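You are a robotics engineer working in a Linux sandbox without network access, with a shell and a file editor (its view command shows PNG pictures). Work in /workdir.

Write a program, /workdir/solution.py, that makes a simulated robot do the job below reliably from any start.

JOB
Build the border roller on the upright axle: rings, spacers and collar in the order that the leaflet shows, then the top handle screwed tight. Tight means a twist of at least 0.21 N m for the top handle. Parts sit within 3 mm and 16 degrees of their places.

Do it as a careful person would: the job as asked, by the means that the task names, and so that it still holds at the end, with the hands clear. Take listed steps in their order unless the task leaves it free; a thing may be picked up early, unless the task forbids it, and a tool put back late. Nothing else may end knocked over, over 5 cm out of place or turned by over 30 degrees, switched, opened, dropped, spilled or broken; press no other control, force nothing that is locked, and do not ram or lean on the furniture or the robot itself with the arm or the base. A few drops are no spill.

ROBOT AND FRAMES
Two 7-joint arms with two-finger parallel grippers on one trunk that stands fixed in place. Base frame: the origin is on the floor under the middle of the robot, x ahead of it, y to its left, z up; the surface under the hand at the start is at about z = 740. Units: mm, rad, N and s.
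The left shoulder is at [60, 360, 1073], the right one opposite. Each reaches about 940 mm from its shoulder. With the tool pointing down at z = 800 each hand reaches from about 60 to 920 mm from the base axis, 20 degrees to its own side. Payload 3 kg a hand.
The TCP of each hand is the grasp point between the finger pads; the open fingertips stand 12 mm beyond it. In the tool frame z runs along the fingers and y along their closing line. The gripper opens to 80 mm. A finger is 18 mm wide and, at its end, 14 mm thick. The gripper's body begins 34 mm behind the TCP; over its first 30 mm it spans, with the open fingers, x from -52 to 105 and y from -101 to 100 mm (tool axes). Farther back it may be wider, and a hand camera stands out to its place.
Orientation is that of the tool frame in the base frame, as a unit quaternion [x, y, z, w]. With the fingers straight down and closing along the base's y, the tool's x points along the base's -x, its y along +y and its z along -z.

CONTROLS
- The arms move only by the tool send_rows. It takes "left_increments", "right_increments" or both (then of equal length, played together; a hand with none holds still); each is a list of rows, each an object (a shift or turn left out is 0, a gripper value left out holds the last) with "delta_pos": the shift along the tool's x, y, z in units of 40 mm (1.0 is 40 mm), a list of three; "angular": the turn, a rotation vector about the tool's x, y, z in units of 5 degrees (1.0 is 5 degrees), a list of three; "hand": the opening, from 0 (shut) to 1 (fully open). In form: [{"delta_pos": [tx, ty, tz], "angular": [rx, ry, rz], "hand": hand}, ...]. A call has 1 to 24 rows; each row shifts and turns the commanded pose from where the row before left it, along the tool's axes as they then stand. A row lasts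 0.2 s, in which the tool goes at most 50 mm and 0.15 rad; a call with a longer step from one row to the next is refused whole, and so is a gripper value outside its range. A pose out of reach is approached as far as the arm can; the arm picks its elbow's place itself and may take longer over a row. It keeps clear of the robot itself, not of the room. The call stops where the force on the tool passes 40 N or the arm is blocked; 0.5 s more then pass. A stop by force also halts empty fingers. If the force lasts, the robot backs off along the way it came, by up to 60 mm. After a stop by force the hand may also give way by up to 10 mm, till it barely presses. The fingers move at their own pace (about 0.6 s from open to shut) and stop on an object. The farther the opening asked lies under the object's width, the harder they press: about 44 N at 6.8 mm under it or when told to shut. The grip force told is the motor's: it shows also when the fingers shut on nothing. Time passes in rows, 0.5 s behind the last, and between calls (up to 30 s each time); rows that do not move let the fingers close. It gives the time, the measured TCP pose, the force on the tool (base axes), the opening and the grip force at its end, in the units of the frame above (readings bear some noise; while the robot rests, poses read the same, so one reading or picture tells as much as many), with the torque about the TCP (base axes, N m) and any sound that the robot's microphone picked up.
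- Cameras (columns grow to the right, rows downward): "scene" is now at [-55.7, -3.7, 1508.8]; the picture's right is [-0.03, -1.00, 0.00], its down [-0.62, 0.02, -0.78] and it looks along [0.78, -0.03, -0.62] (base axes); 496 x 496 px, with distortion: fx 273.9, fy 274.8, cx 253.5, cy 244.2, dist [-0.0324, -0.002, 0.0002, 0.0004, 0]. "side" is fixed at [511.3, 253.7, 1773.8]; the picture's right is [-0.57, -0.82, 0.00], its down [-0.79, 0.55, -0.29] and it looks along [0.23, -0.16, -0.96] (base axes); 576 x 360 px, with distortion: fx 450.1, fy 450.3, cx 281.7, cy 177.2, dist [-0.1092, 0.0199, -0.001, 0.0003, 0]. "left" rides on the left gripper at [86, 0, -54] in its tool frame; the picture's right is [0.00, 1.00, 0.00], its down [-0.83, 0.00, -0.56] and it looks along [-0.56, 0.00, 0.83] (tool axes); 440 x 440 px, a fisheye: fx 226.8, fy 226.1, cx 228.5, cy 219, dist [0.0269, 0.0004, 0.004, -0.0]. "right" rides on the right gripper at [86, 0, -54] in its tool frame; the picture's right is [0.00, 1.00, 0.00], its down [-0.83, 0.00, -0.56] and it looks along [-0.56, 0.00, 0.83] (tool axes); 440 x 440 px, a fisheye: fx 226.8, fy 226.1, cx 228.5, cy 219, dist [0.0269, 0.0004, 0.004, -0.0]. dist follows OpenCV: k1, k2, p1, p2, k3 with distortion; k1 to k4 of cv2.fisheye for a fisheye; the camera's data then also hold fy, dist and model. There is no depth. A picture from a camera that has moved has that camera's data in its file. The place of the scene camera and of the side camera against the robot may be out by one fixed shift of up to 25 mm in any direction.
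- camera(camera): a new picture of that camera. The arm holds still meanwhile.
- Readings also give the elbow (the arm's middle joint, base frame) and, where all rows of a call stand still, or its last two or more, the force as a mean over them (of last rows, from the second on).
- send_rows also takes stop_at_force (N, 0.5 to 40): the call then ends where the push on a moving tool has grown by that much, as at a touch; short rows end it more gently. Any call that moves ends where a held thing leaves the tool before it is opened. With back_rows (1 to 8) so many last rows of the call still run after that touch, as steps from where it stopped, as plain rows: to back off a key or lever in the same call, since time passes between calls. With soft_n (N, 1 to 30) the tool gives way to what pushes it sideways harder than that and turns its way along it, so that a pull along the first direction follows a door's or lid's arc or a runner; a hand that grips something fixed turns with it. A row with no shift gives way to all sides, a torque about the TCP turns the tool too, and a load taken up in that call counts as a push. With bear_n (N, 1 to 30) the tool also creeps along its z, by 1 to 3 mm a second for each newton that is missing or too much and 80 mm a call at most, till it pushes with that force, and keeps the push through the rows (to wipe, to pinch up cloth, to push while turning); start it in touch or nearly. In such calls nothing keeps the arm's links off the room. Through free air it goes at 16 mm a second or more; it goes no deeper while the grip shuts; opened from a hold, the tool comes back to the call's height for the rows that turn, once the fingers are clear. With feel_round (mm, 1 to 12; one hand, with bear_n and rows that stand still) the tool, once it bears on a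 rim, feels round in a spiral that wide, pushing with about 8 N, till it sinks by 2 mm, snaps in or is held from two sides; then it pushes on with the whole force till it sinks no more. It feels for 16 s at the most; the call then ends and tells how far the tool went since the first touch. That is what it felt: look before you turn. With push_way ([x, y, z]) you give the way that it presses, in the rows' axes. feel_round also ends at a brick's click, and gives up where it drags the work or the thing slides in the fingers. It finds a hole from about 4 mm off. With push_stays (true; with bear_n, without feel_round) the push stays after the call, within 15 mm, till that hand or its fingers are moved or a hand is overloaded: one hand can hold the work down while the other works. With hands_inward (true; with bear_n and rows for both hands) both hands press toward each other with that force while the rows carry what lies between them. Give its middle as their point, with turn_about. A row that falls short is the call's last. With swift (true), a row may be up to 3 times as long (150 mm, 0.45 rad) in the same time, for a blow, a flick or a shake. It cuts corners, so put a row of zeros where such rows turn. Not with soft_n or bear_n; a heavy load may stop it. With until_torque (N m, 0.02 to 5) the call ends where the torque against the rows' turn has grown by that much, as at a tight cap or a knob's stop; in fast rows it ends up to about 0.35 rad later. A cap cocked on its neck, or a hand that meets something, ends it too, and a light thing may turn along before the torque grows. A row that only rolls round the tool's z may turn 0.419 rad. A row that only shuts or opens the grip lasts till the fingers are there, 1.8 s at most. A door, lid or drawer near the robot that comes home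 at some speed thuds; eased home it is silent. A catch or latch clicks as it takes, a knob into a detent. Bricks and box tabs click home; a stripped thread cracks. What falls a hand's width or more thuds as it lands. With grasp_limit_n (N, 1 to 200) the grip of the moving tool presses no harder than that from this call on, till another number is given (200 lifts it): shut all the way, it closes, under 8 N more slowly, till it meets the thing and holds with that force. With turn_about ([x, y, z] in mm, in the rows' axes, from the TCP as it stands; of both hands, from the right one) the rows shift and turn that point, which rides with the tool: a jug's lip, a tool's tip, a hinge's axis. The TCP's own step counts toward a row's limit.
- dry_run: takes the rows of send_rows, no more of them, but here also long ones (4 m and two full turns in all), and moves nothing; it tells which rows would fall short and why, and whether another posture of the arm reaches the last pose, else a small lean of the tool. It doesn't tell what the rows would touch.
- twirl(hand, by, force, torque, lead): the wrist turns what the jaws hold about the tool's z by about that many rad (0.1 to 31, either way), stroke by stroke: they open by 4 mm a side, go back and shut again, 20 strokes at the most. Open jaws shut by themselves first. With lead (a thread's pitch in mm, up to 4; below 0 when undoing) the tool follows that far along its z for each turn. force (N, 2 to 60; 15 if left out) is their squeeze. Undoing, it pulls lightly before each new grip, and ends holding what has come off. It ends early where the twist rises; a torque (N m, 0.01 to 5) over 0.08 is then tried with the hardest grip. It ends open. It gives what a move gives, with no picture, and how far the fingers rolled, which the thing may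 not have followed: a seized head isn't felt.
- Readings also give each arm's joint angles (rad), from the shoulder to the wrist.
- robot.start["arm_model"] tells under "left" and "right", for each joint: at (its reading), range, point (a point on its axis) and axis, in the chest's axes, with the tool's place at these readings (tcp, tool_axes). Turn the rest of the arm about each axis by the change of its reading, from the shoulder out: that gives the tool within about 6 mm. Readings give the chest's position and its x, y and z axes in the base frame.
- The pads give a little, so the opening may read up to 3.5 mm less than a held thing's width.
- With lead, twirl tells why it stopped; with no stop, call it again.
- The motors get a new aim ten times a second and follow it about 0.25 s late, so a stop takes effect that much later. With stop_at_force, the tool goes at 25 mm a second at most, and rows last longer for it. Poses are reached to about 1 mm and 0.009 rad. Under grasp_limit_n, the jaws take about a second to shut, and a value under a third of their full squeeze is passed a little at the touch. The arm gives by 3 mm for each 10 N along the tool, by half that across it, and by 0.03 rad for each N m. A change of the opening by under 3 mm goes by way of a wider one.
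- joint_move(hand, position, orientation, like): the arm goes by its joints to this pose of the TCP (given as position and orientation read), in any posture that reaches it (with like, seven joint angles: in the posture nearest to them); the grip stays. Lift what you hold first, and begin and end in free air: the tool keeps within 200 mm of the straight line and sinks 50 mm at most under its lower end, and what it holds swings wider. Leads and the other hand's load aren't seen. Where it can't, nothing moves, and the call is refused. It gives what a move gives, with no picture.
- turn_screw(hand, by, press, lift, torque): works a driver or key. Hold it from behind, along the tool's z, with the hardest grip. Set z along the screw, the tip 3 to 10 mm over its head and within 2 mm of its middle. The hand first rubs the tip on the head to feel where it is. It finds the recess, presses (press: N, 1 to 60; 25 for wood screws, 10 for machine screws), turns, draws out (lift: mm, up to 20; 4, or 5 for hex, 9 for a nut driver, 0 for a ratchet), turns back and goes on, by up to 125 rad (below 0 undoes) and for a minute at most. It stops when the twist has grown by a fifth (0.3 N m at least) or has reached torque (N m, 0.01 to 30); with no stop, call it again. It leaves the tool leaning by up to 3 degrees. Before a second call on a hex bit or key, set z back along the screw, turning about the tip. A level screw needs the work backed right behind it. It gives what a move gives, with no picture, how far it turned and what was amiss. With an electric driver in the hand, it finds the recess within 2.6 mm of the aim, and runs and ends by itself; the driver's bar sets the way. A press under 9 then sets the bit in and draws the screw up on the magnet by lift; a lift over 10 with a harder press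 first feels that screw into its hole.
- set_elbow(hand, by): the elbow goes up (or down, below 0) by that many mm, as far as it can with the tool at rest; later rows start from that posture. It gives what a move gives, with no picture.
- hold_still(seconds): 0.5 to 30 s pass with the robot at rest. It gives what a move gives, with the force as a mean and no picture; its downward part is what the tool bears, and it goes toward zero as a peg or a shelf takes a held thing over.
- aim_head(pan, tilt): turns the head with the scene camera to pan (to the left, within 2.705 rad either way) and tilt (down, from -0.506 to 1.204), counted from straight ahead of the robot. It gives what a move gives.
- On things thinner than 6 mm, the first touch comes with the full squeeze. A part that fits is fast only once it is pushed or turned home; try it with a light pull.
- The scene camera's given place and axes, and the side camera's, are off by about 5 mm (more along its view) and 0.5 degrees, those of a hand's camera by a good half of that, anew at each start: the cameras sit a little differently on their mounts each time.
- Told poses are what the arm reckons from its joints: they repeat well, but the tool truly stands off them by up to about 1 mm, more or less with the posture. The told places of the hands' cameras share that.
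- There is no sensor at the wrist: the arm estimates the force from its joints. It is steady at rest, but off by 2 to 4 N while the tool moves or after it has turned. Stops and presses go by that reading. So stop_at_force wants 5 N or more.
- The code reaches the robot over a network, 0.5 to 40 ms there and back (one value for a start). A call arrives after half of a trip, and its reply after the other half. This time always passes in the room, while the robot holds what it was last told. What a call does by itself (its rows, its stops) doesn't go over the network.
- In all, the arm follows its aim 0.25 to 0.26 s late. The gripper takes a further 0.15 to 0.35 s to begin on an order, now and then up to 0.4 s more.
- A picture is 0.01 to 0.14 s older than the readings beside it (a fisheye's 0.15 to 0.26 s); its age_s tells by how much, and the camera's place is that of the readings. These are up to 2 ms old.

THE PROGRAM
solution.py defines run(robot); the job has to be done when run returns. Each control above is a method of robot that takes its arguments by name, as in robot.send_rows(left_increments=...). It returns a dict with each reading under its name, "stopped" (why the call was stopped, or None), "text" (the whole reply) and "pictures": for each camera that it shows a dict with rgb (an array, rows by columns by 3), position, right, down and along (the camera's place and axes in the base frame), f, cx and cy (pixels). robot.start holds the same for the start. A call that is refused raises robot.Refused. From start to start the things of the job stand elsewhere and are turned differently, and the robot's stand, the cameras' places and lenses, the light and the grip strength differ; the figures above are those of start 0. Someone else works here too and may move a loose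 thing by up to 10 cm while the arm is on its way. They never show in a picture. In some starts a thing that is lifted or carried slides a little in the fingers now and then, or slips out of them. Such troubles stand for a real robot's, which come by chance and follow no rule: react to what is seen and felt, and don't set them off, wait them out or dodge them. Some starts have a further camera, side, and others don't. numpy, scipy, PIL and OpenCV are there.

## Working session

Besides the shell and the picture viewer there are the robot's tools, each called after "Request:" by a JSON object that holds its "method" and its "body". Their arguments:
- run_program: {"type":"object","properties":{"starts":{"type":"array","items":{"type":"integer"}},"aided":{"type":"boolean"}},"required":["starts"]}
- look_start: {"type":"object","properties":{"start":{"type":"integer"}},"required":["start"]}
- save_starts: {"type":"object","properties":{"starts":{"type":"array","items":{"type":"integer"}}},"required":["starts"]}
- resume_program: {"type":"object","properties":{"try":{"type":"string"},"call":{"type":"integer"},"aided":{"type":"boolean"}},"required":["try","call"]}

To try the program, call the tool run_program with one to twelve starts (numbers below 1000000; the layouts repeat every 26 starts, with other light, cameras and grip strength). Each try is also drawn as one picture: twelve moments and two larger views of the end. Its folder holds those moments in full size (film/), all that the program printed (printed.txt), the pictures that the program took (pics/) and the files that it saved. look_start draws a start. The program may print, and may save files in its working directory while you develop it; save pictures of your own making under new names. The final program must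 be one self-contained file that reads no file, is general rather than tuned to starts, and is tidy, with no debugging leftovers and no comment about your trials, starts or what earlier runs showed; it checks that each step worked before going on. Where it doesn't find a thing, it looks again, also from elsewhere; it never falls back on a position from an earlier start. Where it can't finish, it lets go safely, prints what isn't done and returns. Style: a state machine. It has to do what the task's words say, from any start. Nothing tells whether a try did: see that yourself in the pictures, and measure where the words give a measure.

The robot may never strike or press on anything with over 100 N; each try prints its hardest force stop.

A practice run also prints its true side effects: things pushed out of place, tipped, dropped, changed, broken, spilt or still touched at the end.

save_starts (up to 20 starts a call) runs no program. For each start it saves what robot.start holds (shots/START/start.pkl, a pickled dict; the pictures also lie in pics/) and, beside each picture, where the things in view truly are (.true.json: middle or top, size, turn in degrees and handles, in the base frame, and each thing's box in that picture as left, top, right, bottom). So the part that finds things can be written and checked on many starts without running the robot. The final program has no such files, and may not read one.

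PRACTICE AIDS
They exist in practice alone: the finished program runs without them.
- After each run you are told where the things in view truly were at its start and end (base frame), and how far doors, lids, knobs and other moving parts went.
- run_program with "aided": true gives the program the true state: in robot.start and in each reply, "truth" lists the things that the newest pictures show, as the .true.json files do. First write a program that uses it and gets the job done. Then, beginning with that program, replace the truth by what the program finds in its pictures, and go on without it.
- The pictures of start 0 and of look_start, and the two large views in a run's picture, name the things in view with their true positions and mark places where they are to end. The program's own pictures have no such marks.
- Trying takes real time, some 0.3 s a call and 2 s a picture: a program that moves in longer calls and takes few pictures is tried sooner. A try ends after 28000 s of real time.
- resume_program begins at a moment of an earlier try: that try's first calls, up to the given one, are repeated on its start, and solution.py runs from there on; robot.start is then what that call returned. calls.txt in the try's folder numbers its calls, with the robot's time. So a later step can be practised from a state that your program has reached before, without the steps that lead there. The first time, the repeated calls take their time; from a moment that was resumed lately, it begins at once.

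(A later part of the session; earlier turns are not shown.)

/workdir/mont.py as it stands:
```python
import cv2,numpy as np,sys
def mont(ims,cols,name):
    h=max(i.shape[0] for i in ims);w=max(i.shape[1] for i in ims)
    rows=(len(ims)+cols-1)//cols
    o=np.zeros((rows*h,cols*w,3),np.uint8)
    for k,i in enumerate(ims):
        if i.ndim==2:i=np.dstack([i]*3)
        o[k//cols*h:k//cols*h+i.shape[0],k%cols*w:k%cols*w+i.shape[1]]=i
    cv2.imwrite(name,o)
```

View /workdir/v/side.png

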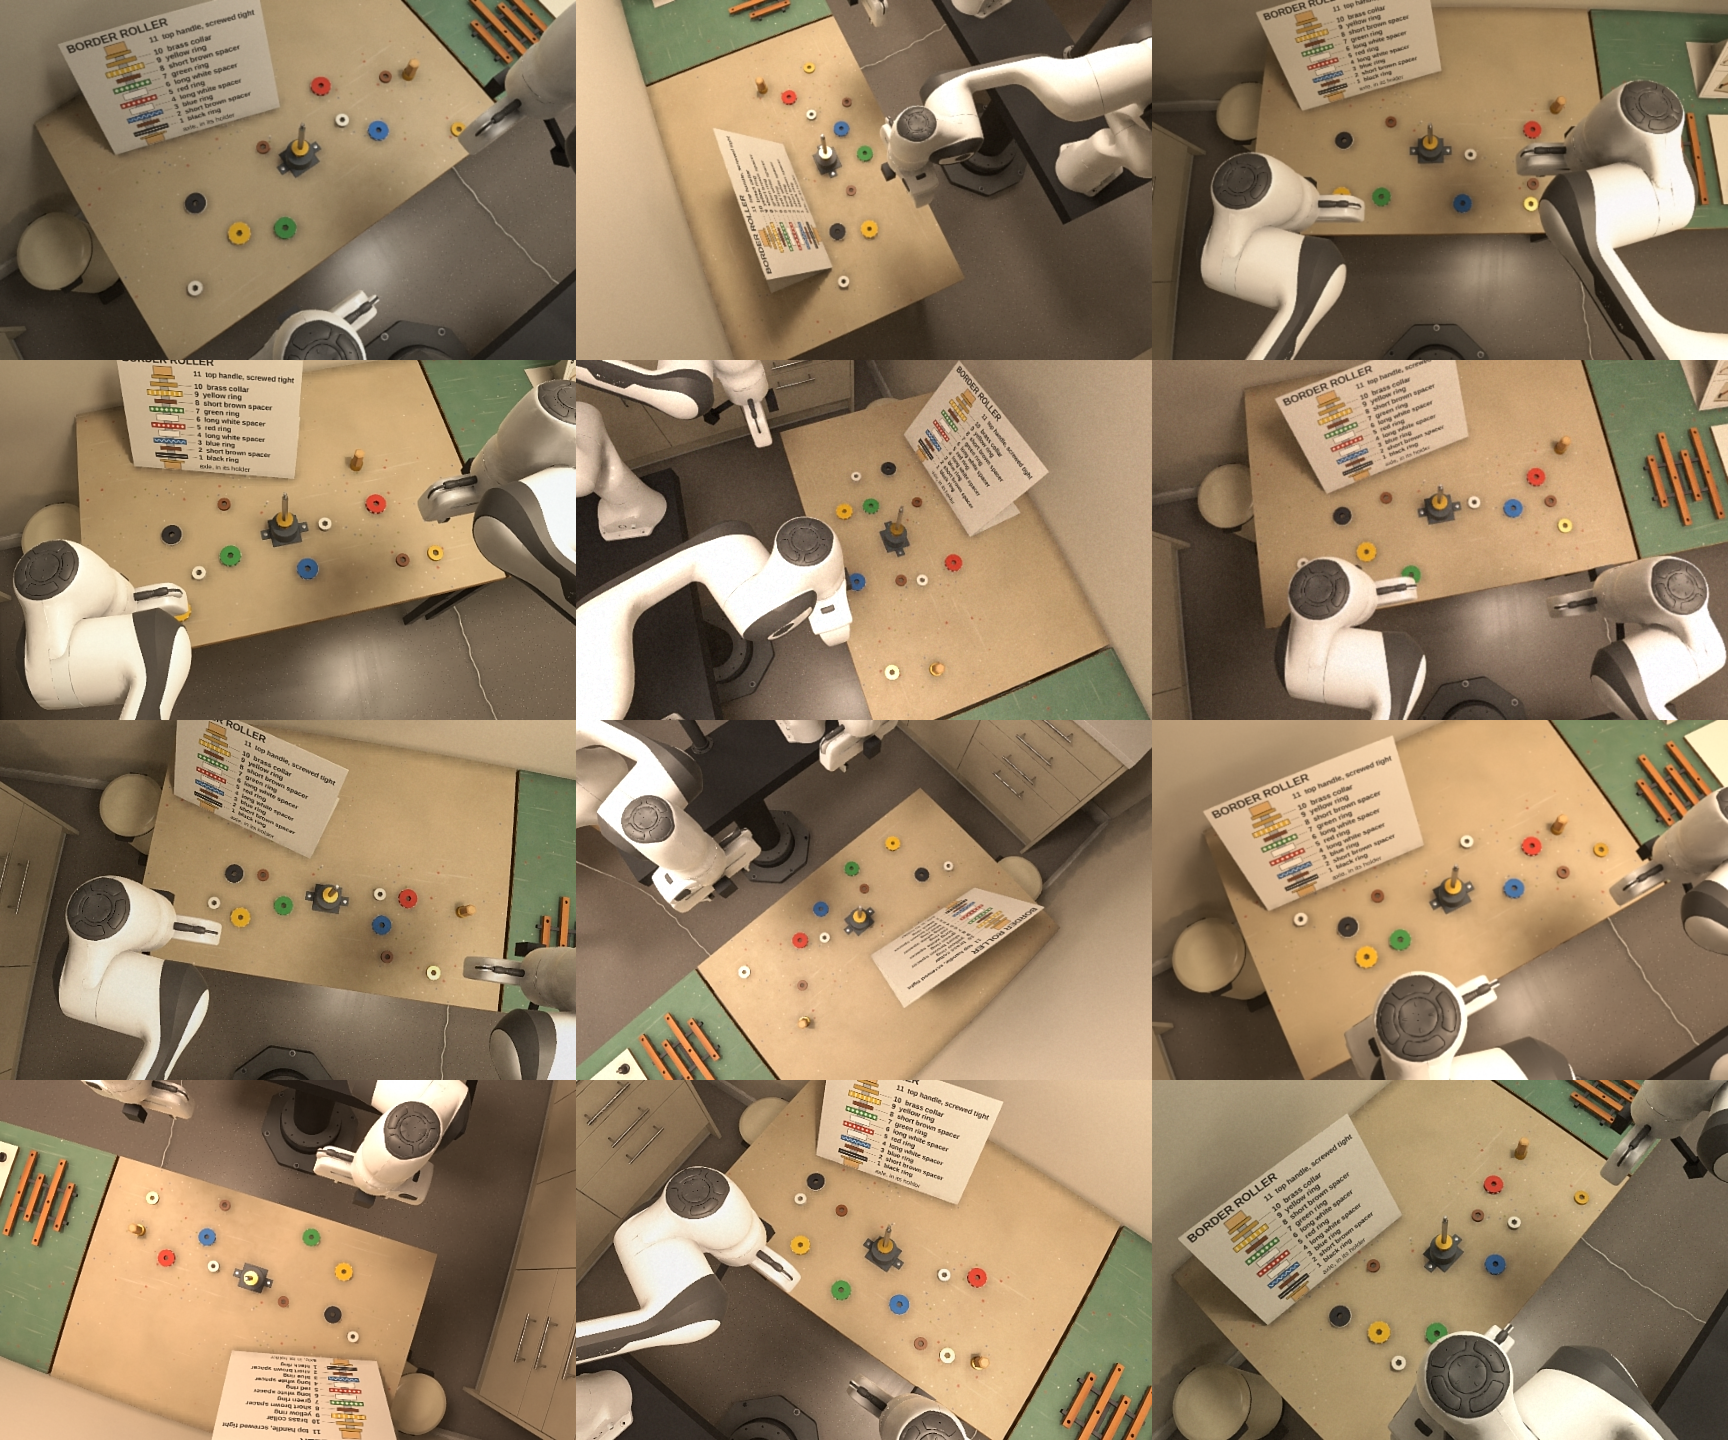

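View /workdir/v/left.png

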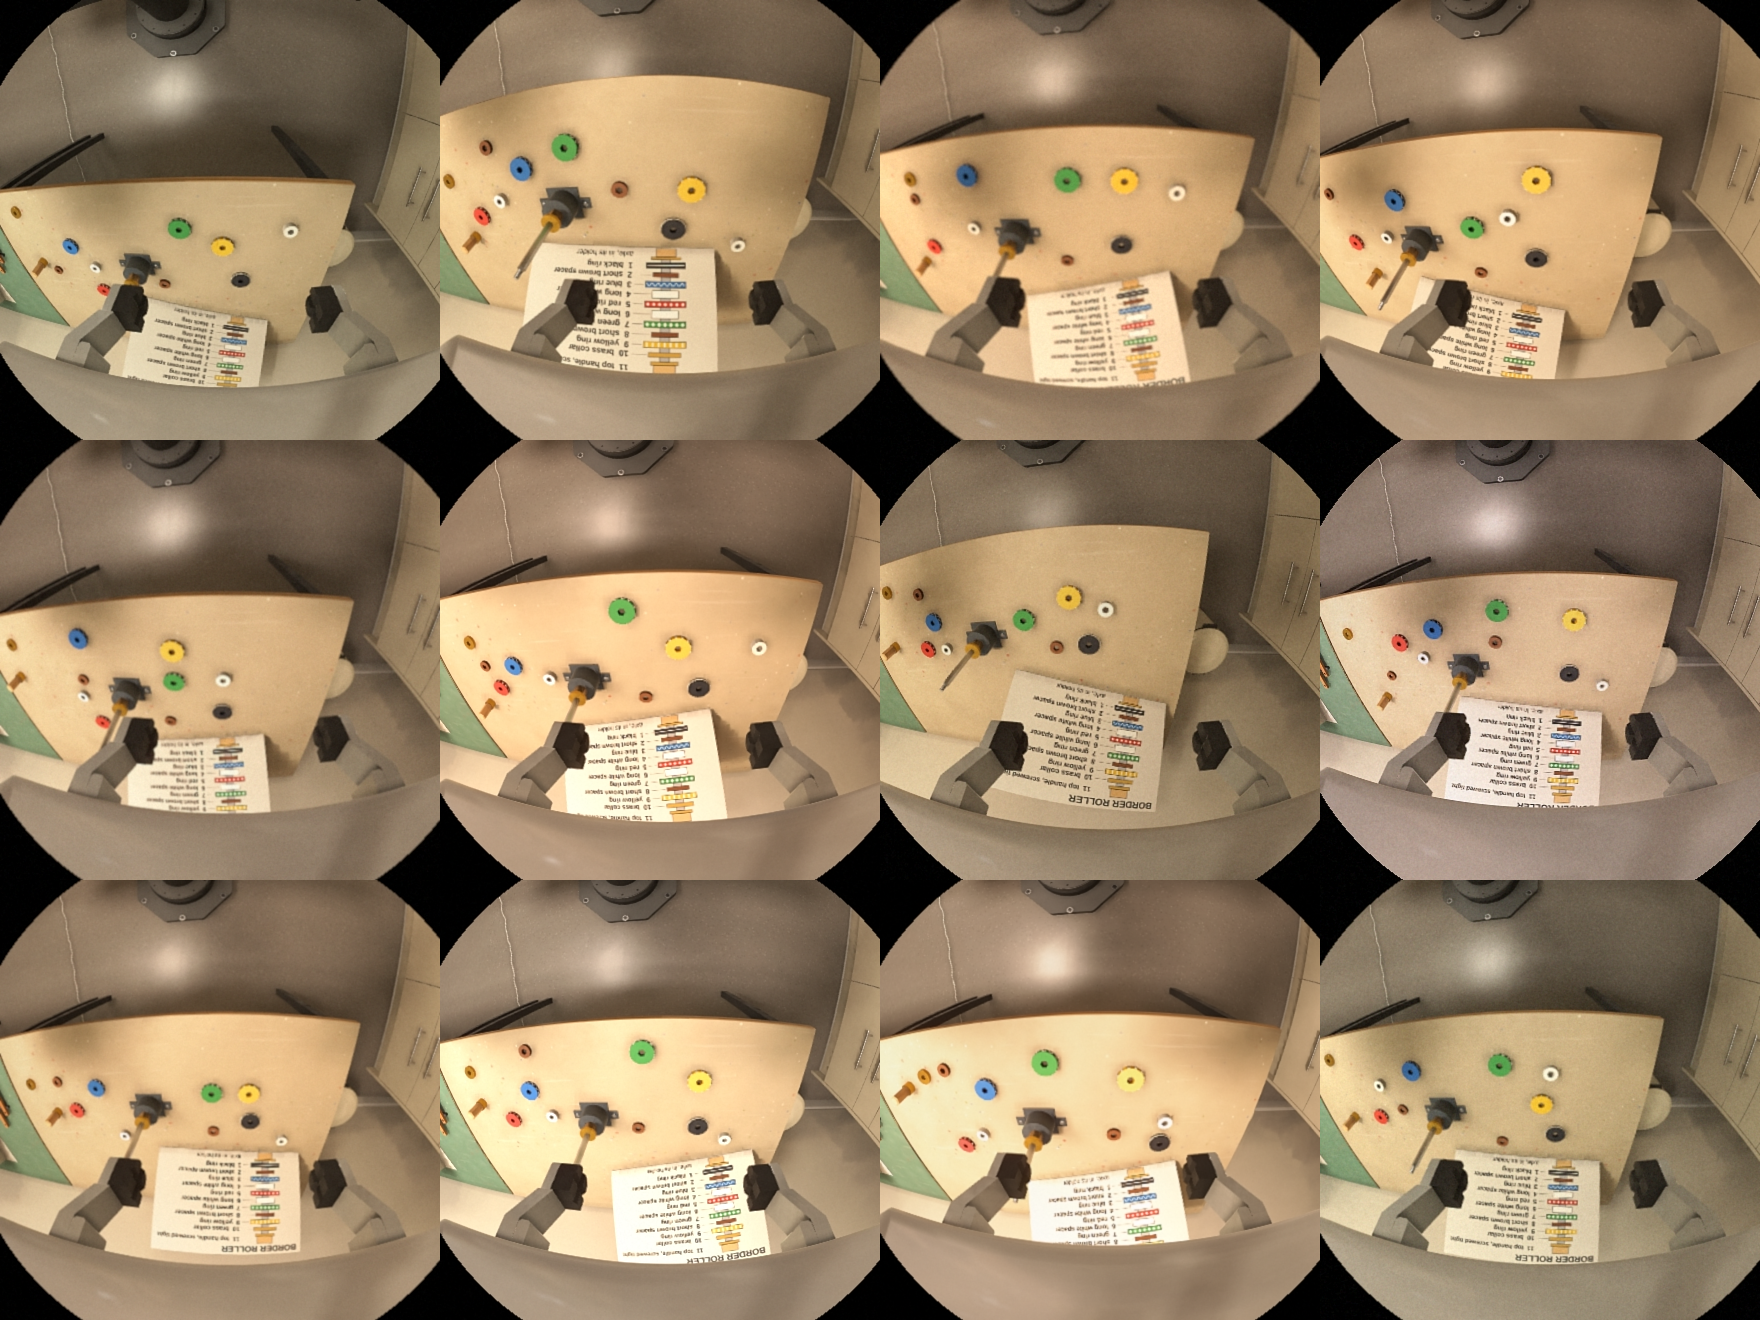

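View /workdir/v/scene.png

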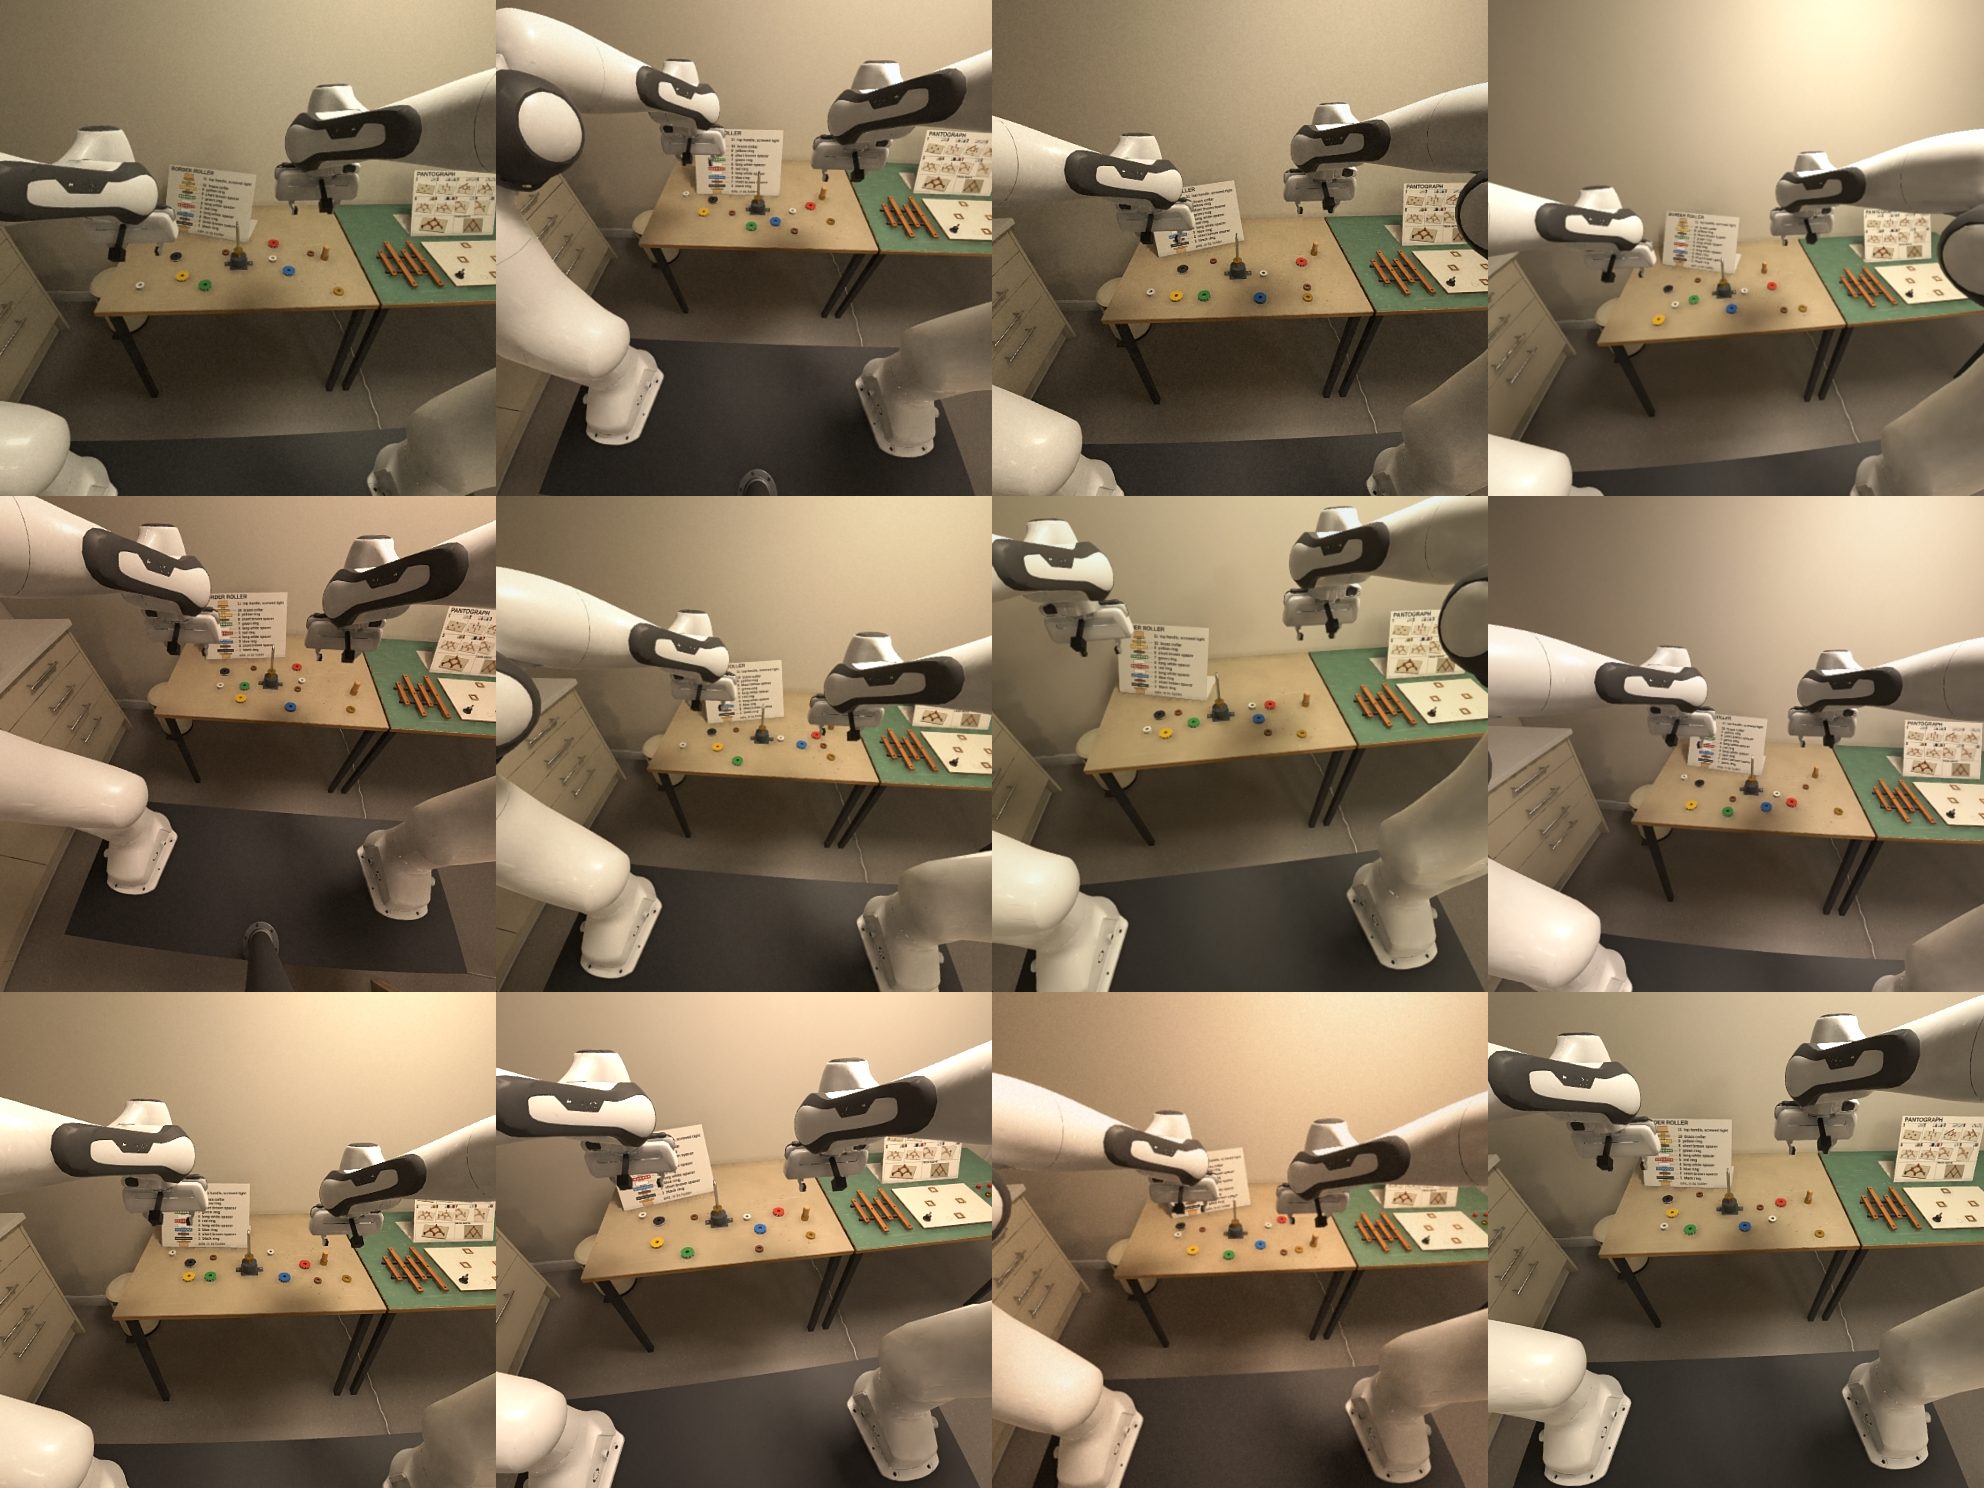

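```bash
cd /workdir; cat > xlib.py <<'E'
import numpy as np, cv2, pickle, time
from scipy.spatial.transform import Rotation as Rot
np.set_printoptions(precision=2,suppress=True,linewidth=160)
SH={'left':np.array([60.,360,1073]),'right':np.array([60.,-360,1073])}
R0=np.diag([-1.,1,-1])
def rz(a): return Rot.from_rotvec([0,0,a]).as_matrix()
def ry(a): return Rot.from_rotvec([0,a,0]).as_matrix()
def rx(a): return Rot.from_rotvec([a,0,0]).as_matrix()
def ori(az,lean,far=True,roll=0):
    R=rz(az)@rx(roll)@ry(-lean)@R0
    return R@rz(np.pi) if far else R
def azim(side,p): return np.arctan2(p[1]-SH[side][1],p[0]-SH[side][0])
class X:
    def __init__(s,robot):
        s.r=robot; s.last=robot.start; s.n=0; s.log=[]
    def pose(s,side):
        return np.array(s.last[side+'_position']),Rot.from_quat(s.last[side+'_orientation']).as_matrix()
    def rows(s,p0,R0_,p1,R1,step=40,turn=0.12,hand=None):
        w=Rot.from_matrix(R0_.T@R1).as_rotvec()
        n=int(max(1,np.ceil(np.linalg.norm(p1-p0)/step),np.ceil(np.linalg.norm(w)/turn)))
        out=[];R=R0_
        for k in range(n):
            row={'delta_pos':(R.T@(p1-p0)/n/40).tolist(),'angular':(w/n/np.radians(5)).tolist()}
            if hand is not None: row['hand']=hand
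            out.append(row); R=R@Rot.from_rotvec(w/n).as_matrix()
        return out
    def send(s,side,rows,**k):
        for i in range(0,len(rows),24):
            s.last=s.r.send_rows(**{side+'_increments':rows[i:i+24]},**k)
            if s.last['stopped']: print('STOP',s.last['stopped']); break
        return s.last
    def move(s,side,p,R,step=40,turn=0.12,hand=None,say=True,**k):
        p=np.array(p,float)
        s.send(side,s.rows(*s.pose(side),p,R,step,turn,hand),**k)
        if say:s.rep(side,p,R)
    def rep(s,side,p=None,R=None):
        q,Q=s.pose(side)
        print(f"t{s.last['time_s']}",side,q,'' if p is None else f'err {q-p} {np.degrees(Rot.from_matrix(Q@R.T).as_rotvec())}','F',s.last[side+'_force'],'T',s.last[side+'_wrist_torque'],'w',s.last[side+'_gripper_width'],s.last[side+'_gripper_force'],'q',s.last[side+'_joint angles'])
    def grip(s,side,w,**k):
        s.send(side,[{'hand':w/80}],**k); s.rep(side)
    def pic(s,cam,name):
        r=s.r.camera(camera=cam); P=r['pictures'][cam]
        s.log.append((name,cam,P,dict((k,v) for k,v in s.last.items() if k!='pictures'),r.get('truth')))
        pickle.dump(s.log,open('log.pkl','wb'))
        return r
E
cat > e1.py <<'E'
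def run(robot):
    x=X(robot)
    print(robot.start.get('truth'))
    for side in ('left','right'):
        p,R=x.pose(side)
        for z in (950,980,1000):
            t=np.array([777,10,z])
            r=robot.dry_run(**{side+'_increments':[{'delta_pos':(R.T@(t-p)/40).tolist()}]})
            print(side,z,r['text'], [k for k in r])
    side='right'
    p,R=x.pose(side)
    # turn the hand round
    for a in (1,2):
        x.move(side,[600,-300,1050],rz(a*np.pi/2*0.999)@R0)
    print(x.last['text'], list(x.last), list(x.last['pictures']))
    r=x.pic(side,'top'); print(r['text'],list(r))
    t=np.array([722,-189,746.]); R=ori(azim(side,t),np.radians(30))
    for h in (200,100,50):
        x.move(side,t+[0,0,h],R); x.pic(side,f'blue{h}')
    x.pic('side','side'); x.pic('scene','scene')
    x.move(side,t+[0,0,200],R)
    t=np.array([800,-351,806.]); R=ori(azim(side,t),np.radians(30))
    x.move(side,t+[0,0,100],R); x.pic(side,'handle')
    x.move(side,t+[0,0,30],R); x.pic(side,'handle')
    x.move(side,t+[-80,0,30],ori(0,np.radians(60))); x.pic(side,'handle')
    x.move(side,t+[-80,0,220],R)
    t=np.array([777,10,947.]); R=ori(azim(side,t),np.radians(30))
    x.move(side,t+[0,0,80],R); x.pic(side,'axle')
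    x.move(side,t+[0,0,25],R); x.pic(side,'axle')
    x.move(side,t+[-60,-30,30],ori(azim(side,t),np.radians(80))); x.pic(side,'axle')
    x.move(side,t+[-40,-20,-60],ori(azim(side,t),np.radians(90))); x.pic(side,'axle')
    x.pic('side','side'); x.pic('scene','scene');x.pic('left','left')
E
cat xlib.py e1.py > solution.py
```

```text
(no output)
```

Request:
{"method": "run_program", "body": {"starts": [0], "aided": true}}

```text
start 0: the program ran to its end; ended at 30 s after 36 calls; force stops 0; side effects: none; picture: runs/004_start0/film.png
truly, at the start (base frame, mm): line pattern ring middle [823.0, 273.0, 746.0], turned -66.0 degrees; short spacer middle [829.0, -298.0, 744.0], turned -77.0 degrees; wave pattern ring middle [722.0, -189.0, 746.0], turned -90.0 degrees; long spacer middle [659.0, 377.0, 747.0], turned -71.0 degrees; dot pattern ring middle [900.0, -145.0, 746.0], turned -9.0 degrees; long spacer middle [794.0, -131.0, 747.0], turned -43.0 degrees; diamond pattern ring middle [656.0, 135.0, 746.0], turned 40.0 degrees; short spacer middle [849.0, 66.0, 744.0], turned 54.0 degrees; bar pattern ring middle [706.0, 228.0, 746.0], turned 20.0 degrees; brass collar middle [611.0, -358.0, 744.0], turned 76.0 degrees; top handle middle [800.0, -351.0, 773.0], turned 101.0 degrees; roller axle middle [777.0, 10.0, 845.0], turned -90.0 degrees
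truly, at the end (base frame, mm): line pattern ring middle [823.0, 273.0, 746.0], turned -66.0 degrees; short spacer middle [829.0, -298.0, 744.0], turned -77.0 degrees; wave pattern ring middle [722.0, -189.0, 746.0], turned -90.0 degrees; long spacer middle [659.0, 377.0, 747.0], turned -71.0 degrees; dot pattern ring middle [900.0, -145.0, 746.0], turned -9.0 degrees; long spacer middle [794.0, -131.0, 747.0], turned -43.0 degrees; diamond pattern ring middle [656.0, 135.0, 746.0], turned 40.0 degrees; short spacer middle [849.0, 66.0, 744.0], turned 54.0 degrees; bar pattern ring middle [706.0, 228.0, 746.0], turned 20.0 degrees; brass collar middle [611.0, -358.0, 744.0], turned 76.0 degrees; top handle middle [800.0, -351.0, 773.0], turned 101.0 degrees; roller axle middle [777.0, 10.0, 845.0], turned -90.0 degrees; border roller leaflet middle [1068.0, 143.0, 873.0], turned -108.0 degrees
ion', 'right_force', 'right_wrist_torque', 'right_gripper_width', 'right_gripper_force', 'right_joint angles', 'right_elbow', "right joints allow a turn about the tool's z of", 'chest position', 'chest axes', 'head pan, tilt', 'truth', 'pictures'] []
taken ['stopped', 'text', 'taken', 'truth', 'pictures']
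t8.6 right [ 721.9 -189.3  946.6] err [-0.1 -0.3  0.6] [ 0.11  0.12 -0.3 ] F [-1.7, 6.8, -5.4] T [-0.34, -0.33, -0.46] w 80.0 0.1 q [0.222, 0.405, 0.028, 2.063, -0.051, 0.152, -3.098]
t9.8 right [ 722.5 -189.5  845.8] err [ 0.5 -0.5 -0.2] [-0.06 -0.15  0.01] F [-1.8, 8.7, -3.9] T [-0.48, -0.11, -0.43] w 80.0 0.0 q [0.229, 0.625, 0.009, 2.03, -0.105, -0.037, -3.056]
t10.8 right [ 722.  -189.4  795.9] err [ 0.  -0.4 -0.1] [-0.09  0.07  0.01] F [-1.7, 8.1, -4.9] T [-0.51, -0.26, -0.66] w 80.0 0.0 q [0.241, 0.744, -0.009, 1.984, -0.126, -0.11, -3.032]
t12.4 right [ 721.9 -188.8  946.2] err [-0.1  0.2  0.2] [-0.09  0.07  0.01] F [-2.0, 8.4, -5.1] T [-0.67, -0.12, -0.54] w 80.0 0.0 q [0.234, 0.407, 0.016, 2.063, -0.03, 0.15, -3.121]
t14.8 right [ 800.3 -349.9  905.5] err [ 0.3  1.1 -0.5] [-0.04 -0.02 -0.11] F [-0.9, 7.9, -5.2] T [-0.5, -0.17, -0.53] w 80.0 0.1 q [0.037, 0.62, -0.023, 1.824, 0.035, 0.175, -3.163]
t16.6 right [ 799.5 -352.3  835.6] err [-0.5 -1.3 -0.4] [-0.04 -0.02 -0.11] F [-1.6, 8.5, -5.2] T [-0.49, -0.2, -0.58] w 80.0 0.0 q [0.016, 0.763, -0.003, 1.789, 0.01, 0.066, -3.149]
t20.1 right [ 719.7 -351.3  836.7] err [-0.3 -0.3  0.7] [ 0.16 -0.1  -0.04] F [-1.5, 8.2, -5.1] T [-0.36, -0.25, -0.85] w 80.0 0.0 q [-1.101, 1.141, 1.077, 2.033, -2.84, 0.634, -1.23]
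t21.9 right [ 720.7 -351.1 1026.3] err [ 0.7 -0.1  0.3] [0.23 0.09 0.2 ] F [-1.0, 8.0, -4.4] T [-0.42, -0.1, -0.62] w 80.0 0.1 q [-1.21, 0.7, 1.332, 2.021, -1.175, 0.644, -2.403]
t24.4 right [ 776.4   11.  1024. ] err [-0.6  1.  -3. ] [-0.51  0.06  0.  ] F [-1.5, 7.3, -4.6] T [-0.34, -0.2, -0.5] w 80.0 0.1 q [-0.279, 1.025, 1.159, 1.374, -1.211, 0.876, -2.592]
t25.4 right [777.6   9.7 972.5] err [ 0.6 -0.3  0.5] [ 0.2  -0.26 -0.07] F [-1.6, 7.3, -4.4] T [-0.43, -0.11, -0.53] w 80.0 0.0 q [-0.265, 1.07, 1.089, 1.4, -1.262, 0.782, -2.548]
t28.4 right [724.7 -16.9 976.9] err [ 7.7  3.1 -0.1] [-2.64  5.43  0.21] F [-4.3, 7.0, -4.4] T [0.1, -0.3, -1.05] w 80.0 0.1 q [-0.674, 1.388, 1.374, 1.84, -2.862, 0.634, -1.546]
t29.9 right [724.6 -16.6 977.3] err [-12.4  -6.6  90.3] [-7.24 14.31  0.22] F [-4.4, 6.9, -5.0] T [0.23, -0.31, -0.97] w 80.0 0.1 q [-0.672, 1.386, 1.375, 1.84, -2.861, 0.632, -1.546]
```

```bash
cd /workdir; ls runs/004_start0 runs/004_start0/pics; tail -n +2 runs/004_start0/printed.txt | cut -c1-700 | head -50; python3 -c "
from mont import *
import glob
fs=sorted(glob.glob('runs/004_start0/pics/*_right.png'))
print(fs)
mont([cv2.imread(f) for f in fs[-12:]],4,'v/a.png')"
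```

```text
runs/004_start0:
calls.txt
film
film.png
log.pkl
pics
printed.txt
solution.py

runs/004_start0/pics:
000_left.json
000_left.png
000_right.json
000_right.png
000_scene.json
000_scene.png
000_side.json
000_side.png
010_right.json
010_right.png
012_right.json
012_right.png
014_right.json
014_right.png
016_right.json
016_right.png
017_side.json
017_side.png
018_scene.json
018_scene.png
021_right.json
021_right.png
024_right.json
024_right.png
026_right.json
026_right.png
030_right.json
030_right.png
032_right.json
032_right.png
035_right.json
035_right.png
037_right.json
037_right.png
038_side.json
038_side.png
039_scene.json
039_scene.png
040_left.json
040_left.png
left 950 every row is in reach ['stopped', 'text', 'every row is in reach', 'truth', 'pictures']
left 980 every row is in reach ['stopped', 'text', 'every row is in reach', 'truth', 'pictures']
left 1000 every row is in reach ['stopped', 'text', 'every row is in reach', 'truth', 'pictures']
right 950 right hand would fall short: row 1 (row 1: the arm is stretched; short by 5.0 mm and 0.0 rad; no clear posture reaches the last pose from here; it does with the tool turned by [0.367, -0.367, 0.0] rad about the base axes) ['stopped', 'text', 'right hand would fall short', 'truth', 'pictures']
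right 980 right hand would fall short: row 1 (row 1: the arm is stretched; short by 11.0 mm and 0.0 rad; no clear posture reaches the last pose from here; it does with the tool turned by [0.367, -0.367, 0.0] rad about the base axes) ['stopped', 'text', 'right hand would fall short', 'truth', 'pictures']
right 1000 right hand would fall short: row 1 (row 1: the arm is stretched; short by 14.0 mm and 0.0 rad; no clear posture reaches the last pose from here; it does with the tool turned by [0.367, -0.367, 0.0] rad about the base axes) ['stopped', 'text', 'right hand would fall short', 'truth', 'pictures']
t3.5 right [ 599.7 -299.9 1050.2] err [-0.3  0.1  0.2] [0.24 0.24 0.41] F [-0.2, 7.6, -3.0] T [-0.51, 0.27, -0.08] w 80.0 0.1 q [0.173, 0.009, -0.065, 2.114, 0.005, 1.023, -1.468]
t6.9 right [ 599.7 -299.5 1049.8] err [-0.3  0.5 -0.2] [-0.23 -0.34 -0.16] F [-0.3, 8.2, -5.1] T [-0.62, 0.15, -0.07] w 80.0 0.1 q [0.162, 0.005, -0.051, 2.121, -0.005, 1.011, -3.019]
time_s: 6.9
left_position: [455.1, 240.7, 1081.8]
left_orientation: [0.0, 1.0, 0.0, 0.0]
left_force: [-0.1, 0.1, -0.6]
left_wrist_torque: [0.04, 0.09, 0.08]
left_gripper_width: 80.0
left_gripper_force: 0.1
left_joint angles: [0.119, -0.426, 0.161, 2.475, 0.075, 1.087, 0.232]
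left_elbow: [3.0, 354.1, 1394.2]
right_position: [599.7, -299.5, 1049.8]
right_orientation: [1.0, -0.003, 0.003, 0.002]
right_force: [-0.3, 8.2, -5.1]
right_wrist_torque: [-0.62, 0.15, -0.07]
right_gripper_width: 80.0
right_gripper_force: 0.1
right_joint angles: [0.162, 0.005, -0.051, 2.121, -0.005, 1.011, -3.019]
right_elbow: [143.2, -350.2, 1389.2]
right joints allow a turn about the tool's z of: [5.061, -0.524]
chest position: [0.0, 0.0, 1072.9]
chest axes: [[1.0, 0.0, 0.0], [0.0, 1.0, 0.0], [0.0, 0.0, 1.0]]
head pan, tilt: [-0.033, 0.672] ['stopped', 'text', 'time_s', 'left_position', 'left_orientation', 'left_force', 'left_wrist_torque', 'left_gripper_width', 'left_gripper_force', 'left_joint angles', 'left_elbow', 'right_position', 'right_orientation', 'right_force', 'right_wrist_torque', 'right_gripper_width', 'right_gripper_force', 'right_joint angles', 'right_elbow', "right joints allow a turn about the tool's z of", 'chest position', 'chest axes', 'head pan, tilt', 'truth', 'pictures'] []
taken ['stopped', 'text', 'taken', 'truth', 'pictures']
t8.6 right [ 721.9 -189.3  946.6] err [-0.1 -0.3  0.6] [ 0.11  0.12 -0.3 ] F [-1.7, 6.8, -5.4] T [-0.34, -0.33, -0.46] w 80.0 0.1 q [0.222, 0.405, 0.028, 2.063, -0.051, 0.152, -3.098]
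t9.8 right [ 722.5 -189.5  845.8] err [ 0.5 -0.5 -0.2] [-0.06 -0.15  0.01] F [-1.8, 8.7, -3.9] T [-0.48, -0.11, -0.43] w 80.0 0.0 q [0.229, 0.625, 0.009, 2.03, -0.105, -0.037, -3.056]
t10.8 right [ 722.  -189.4  795.9] err [ 0.  -0.4 -0.1] [-0.09  0.07  0.01] F [-1.7, 8.1, -4.9] T [-0.51, -0.26, -0.66] w 80.0 0.0 q [0.241, 0.744, -0.009, 1.984, -0.126, -0.11, -3.032]
t12.4 right [ 721.9 -188.8  946.2] err [-0.1  0.2  0.2] [-0.09  0.07  0.01] F [-2.0, 8.4, -5.1] T [-0.67, -0.12, -0.54] w 80.0 0.0 q [0.234, 0.407, 0.016, 2.063, -0.03, 0.15, -3.121]
t14.8 right [ 800.3 -349.9  905.5] err [ 0.3  1.1 -0.5] [-0.04 -0.02 -0.11] F [-0.9, 7.9, -5.2] T [-0.5, -0.17, -0.53] w 80.0 0.1 q [0.037, 0.62, -0.023, 1.824, 0.035, 0.175, -3.163]
t16.6 right [ 799.5 -352.3  835.6] err [-0.5 -1.3 -0.4] [-0.04 -0.02 -0.11] F [-1.6, 8.5, -5.2] T [-0.49, -0.2, -0.58] w 80.0 0.0 q [0.016, 0.763, -0.003, 1.789, 0.01, 0.066, -3.149]
t20.1 right [ 719.7 -351.3  836.7] err [-0.3 -0.3  0.7] [ 0.16 -0.1  -0.04] F [-1.5, 8.2, -5.1] T [-0.36, -0.25, -0.85] w 80.0 0.0 q [-1.101, 1.141, 1.077, 2.033, -2.84, 0.634, -1.23]
t21.9 right [ 720.7 -351.1 1026.3] err [ 0.7 -0.1  0.3] [0.23 0.09 0.2 ] F [-1.0, 8.0, -4.4] T [-0.42, -0.1, -0.62] w 80.0 0.1 q [-1.21, 0.7, 1.332, 2.021, -1.175, 0.644, -2.403]
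t24.4 right [ 776.4   11.  1024. ] err [-0.6  1.  -3. ] [-0.51  0.06  0.  ] F [-1.5, 7.3, -4.6] T [-0.34, -0.2, -0.5] w 80.0 0.1 q [-0.279, 1.025, 1.159, 1.374, -1.211, 0.876, -2.592]
t25.4 right [777.6   9.7 972.5] err [ 0.6 -0.3  0.5] [ 0.2  -0.26 -0.07] F [-1.6, 7.3, -4.4] T [-0.43, -0.11, -0.53] w 80.0 0.0 q [-0.265, 1.07, 1.089, 1.4, -1.262, 0.782, -2.548]
t28.4 right [724.7 -16.9 976.9] err [ 7.7  3.1 -0.1] [-2.64  5.43  0.21] F [-4.3, 7.0, -4.4] T [0.1, -0.3, -1.05] w 80.0 0.1 q [-0.674, 1.388, 1.374, 1.84, -2.862, 0.634, -1.546]
t29.9 right [724.6 -16.6 977.3] err [-12.4  -6.6  90.3] [-7.24 14.31  0.22] F [-4.4, 6.9, -5.0] T [0.23, -0.31, -0.97] w 80.0 0.1 q [-0.672, 1.386, 1.375, 1.84, -2.861, 0.632, -1.546]
['runs/004_start0/pics/000_right.png', 'runs/004_start0/pics/010_right.png', 'runs/004_start0/pics/012_right.png', 'runs/004_start0/pics/014_right.png', 'runs/004_start0/pics/016_right.png', 'runs/004_start0/pics/021_right.png', 'runs/004_start0/pics/024_right.png', 'runs/004_start0/pics/026_right.png', 'runs/004_start0/pics/030_right.png', 'runs/004_start0/pics/032_right.png', 'runs/004_start0/pics/035_right.png', 'runs/004_start0/pics/037_right.png']
```

View /workdir/v/a.png

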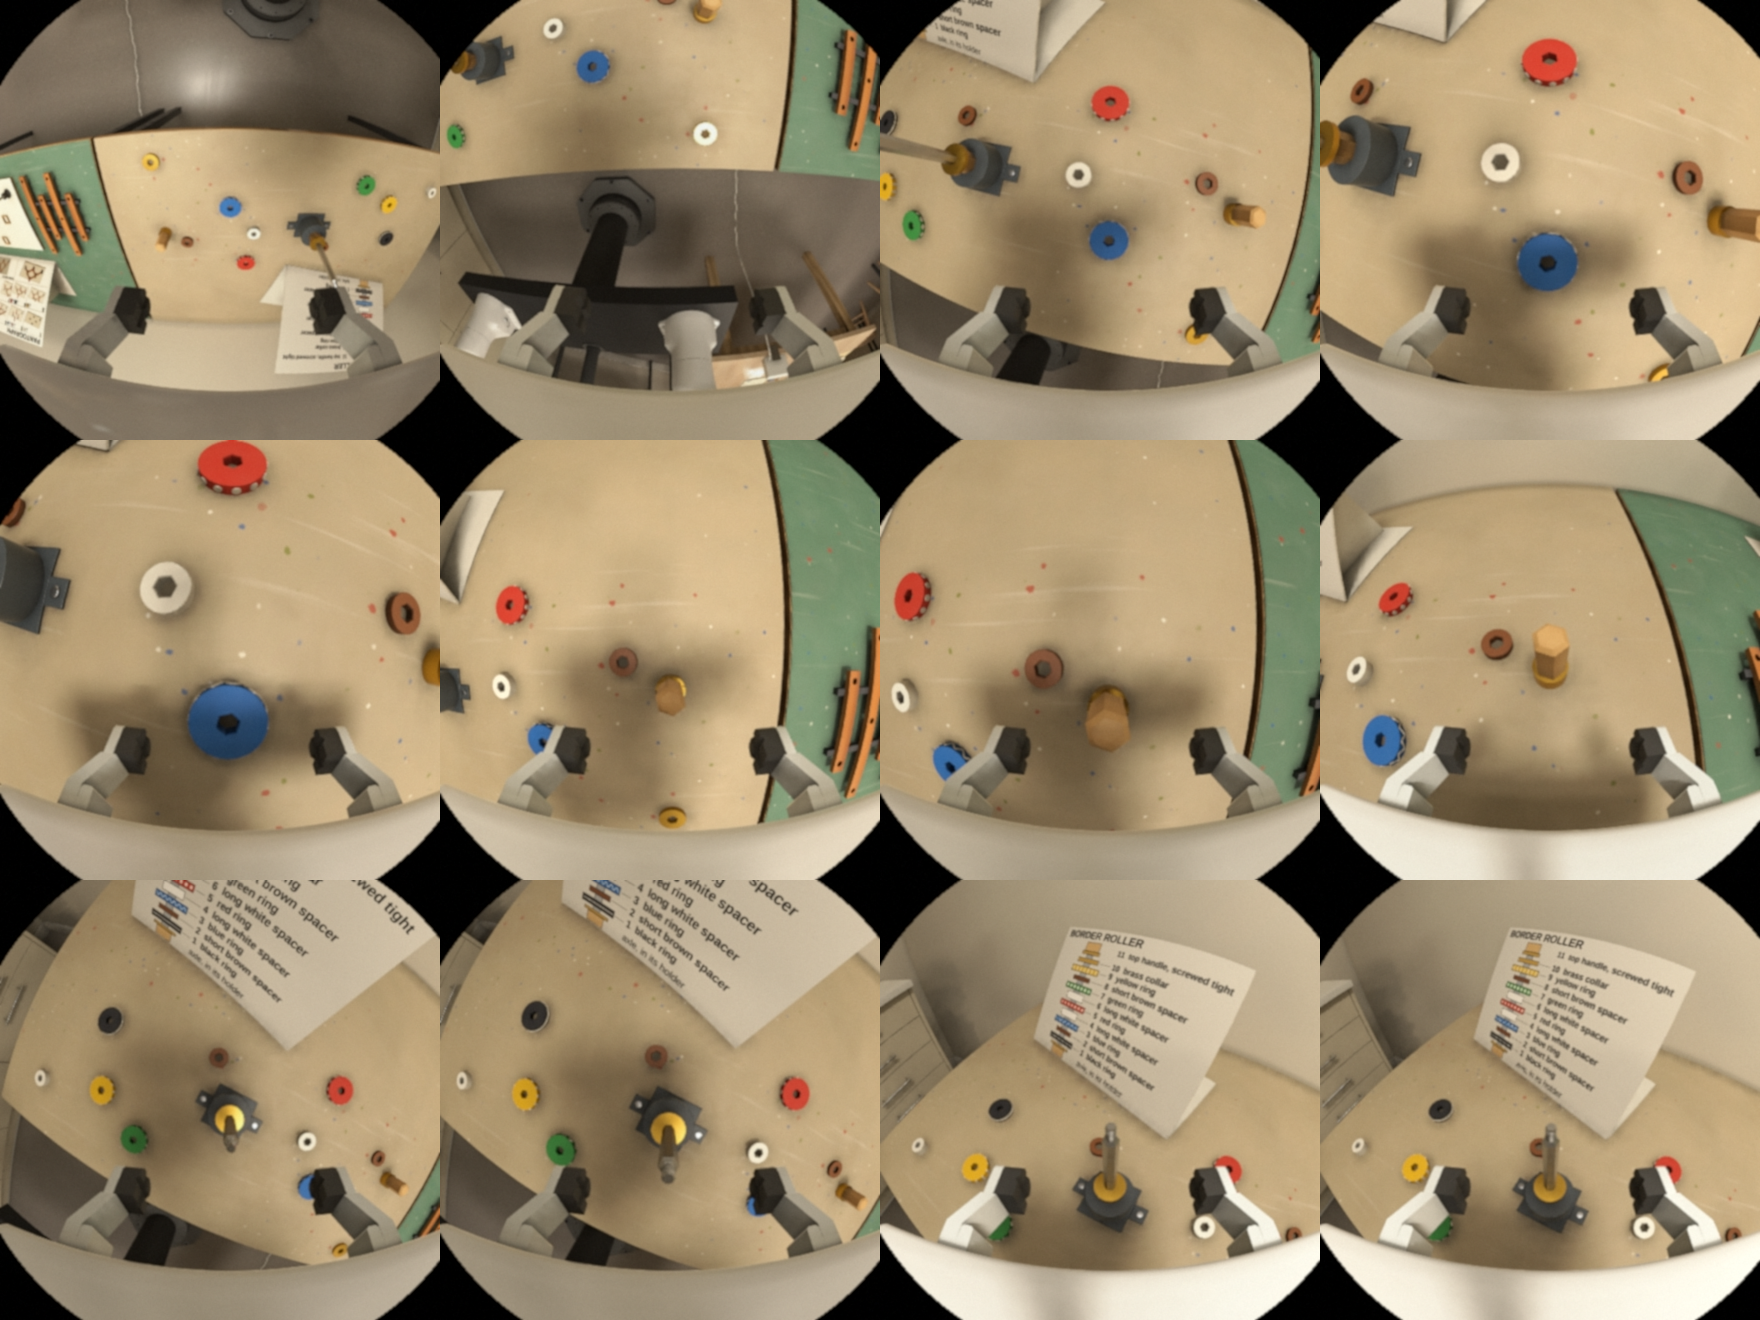

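```bash
cd /workdir; python3 -c "
from mont import *
def c(n,x,y,r=45,cam='right'):
    i=cv2.imread(f'runs/004_start0/pics/{n}_{cam}.png')[y-r:y+r,x-r:x+r]
    return cv2.resize(i,(450,450),interpolation=cv2.INTER_CUBIC)
mont([c('016',228,282),c('016',166,148),c('026',230,215),c('024',228,278),c('032',228,262),c('035',230,280),c('035',230,310,60),c('016',130,320,60)],4,'v/a.png')"
```

```text
(no output)
```

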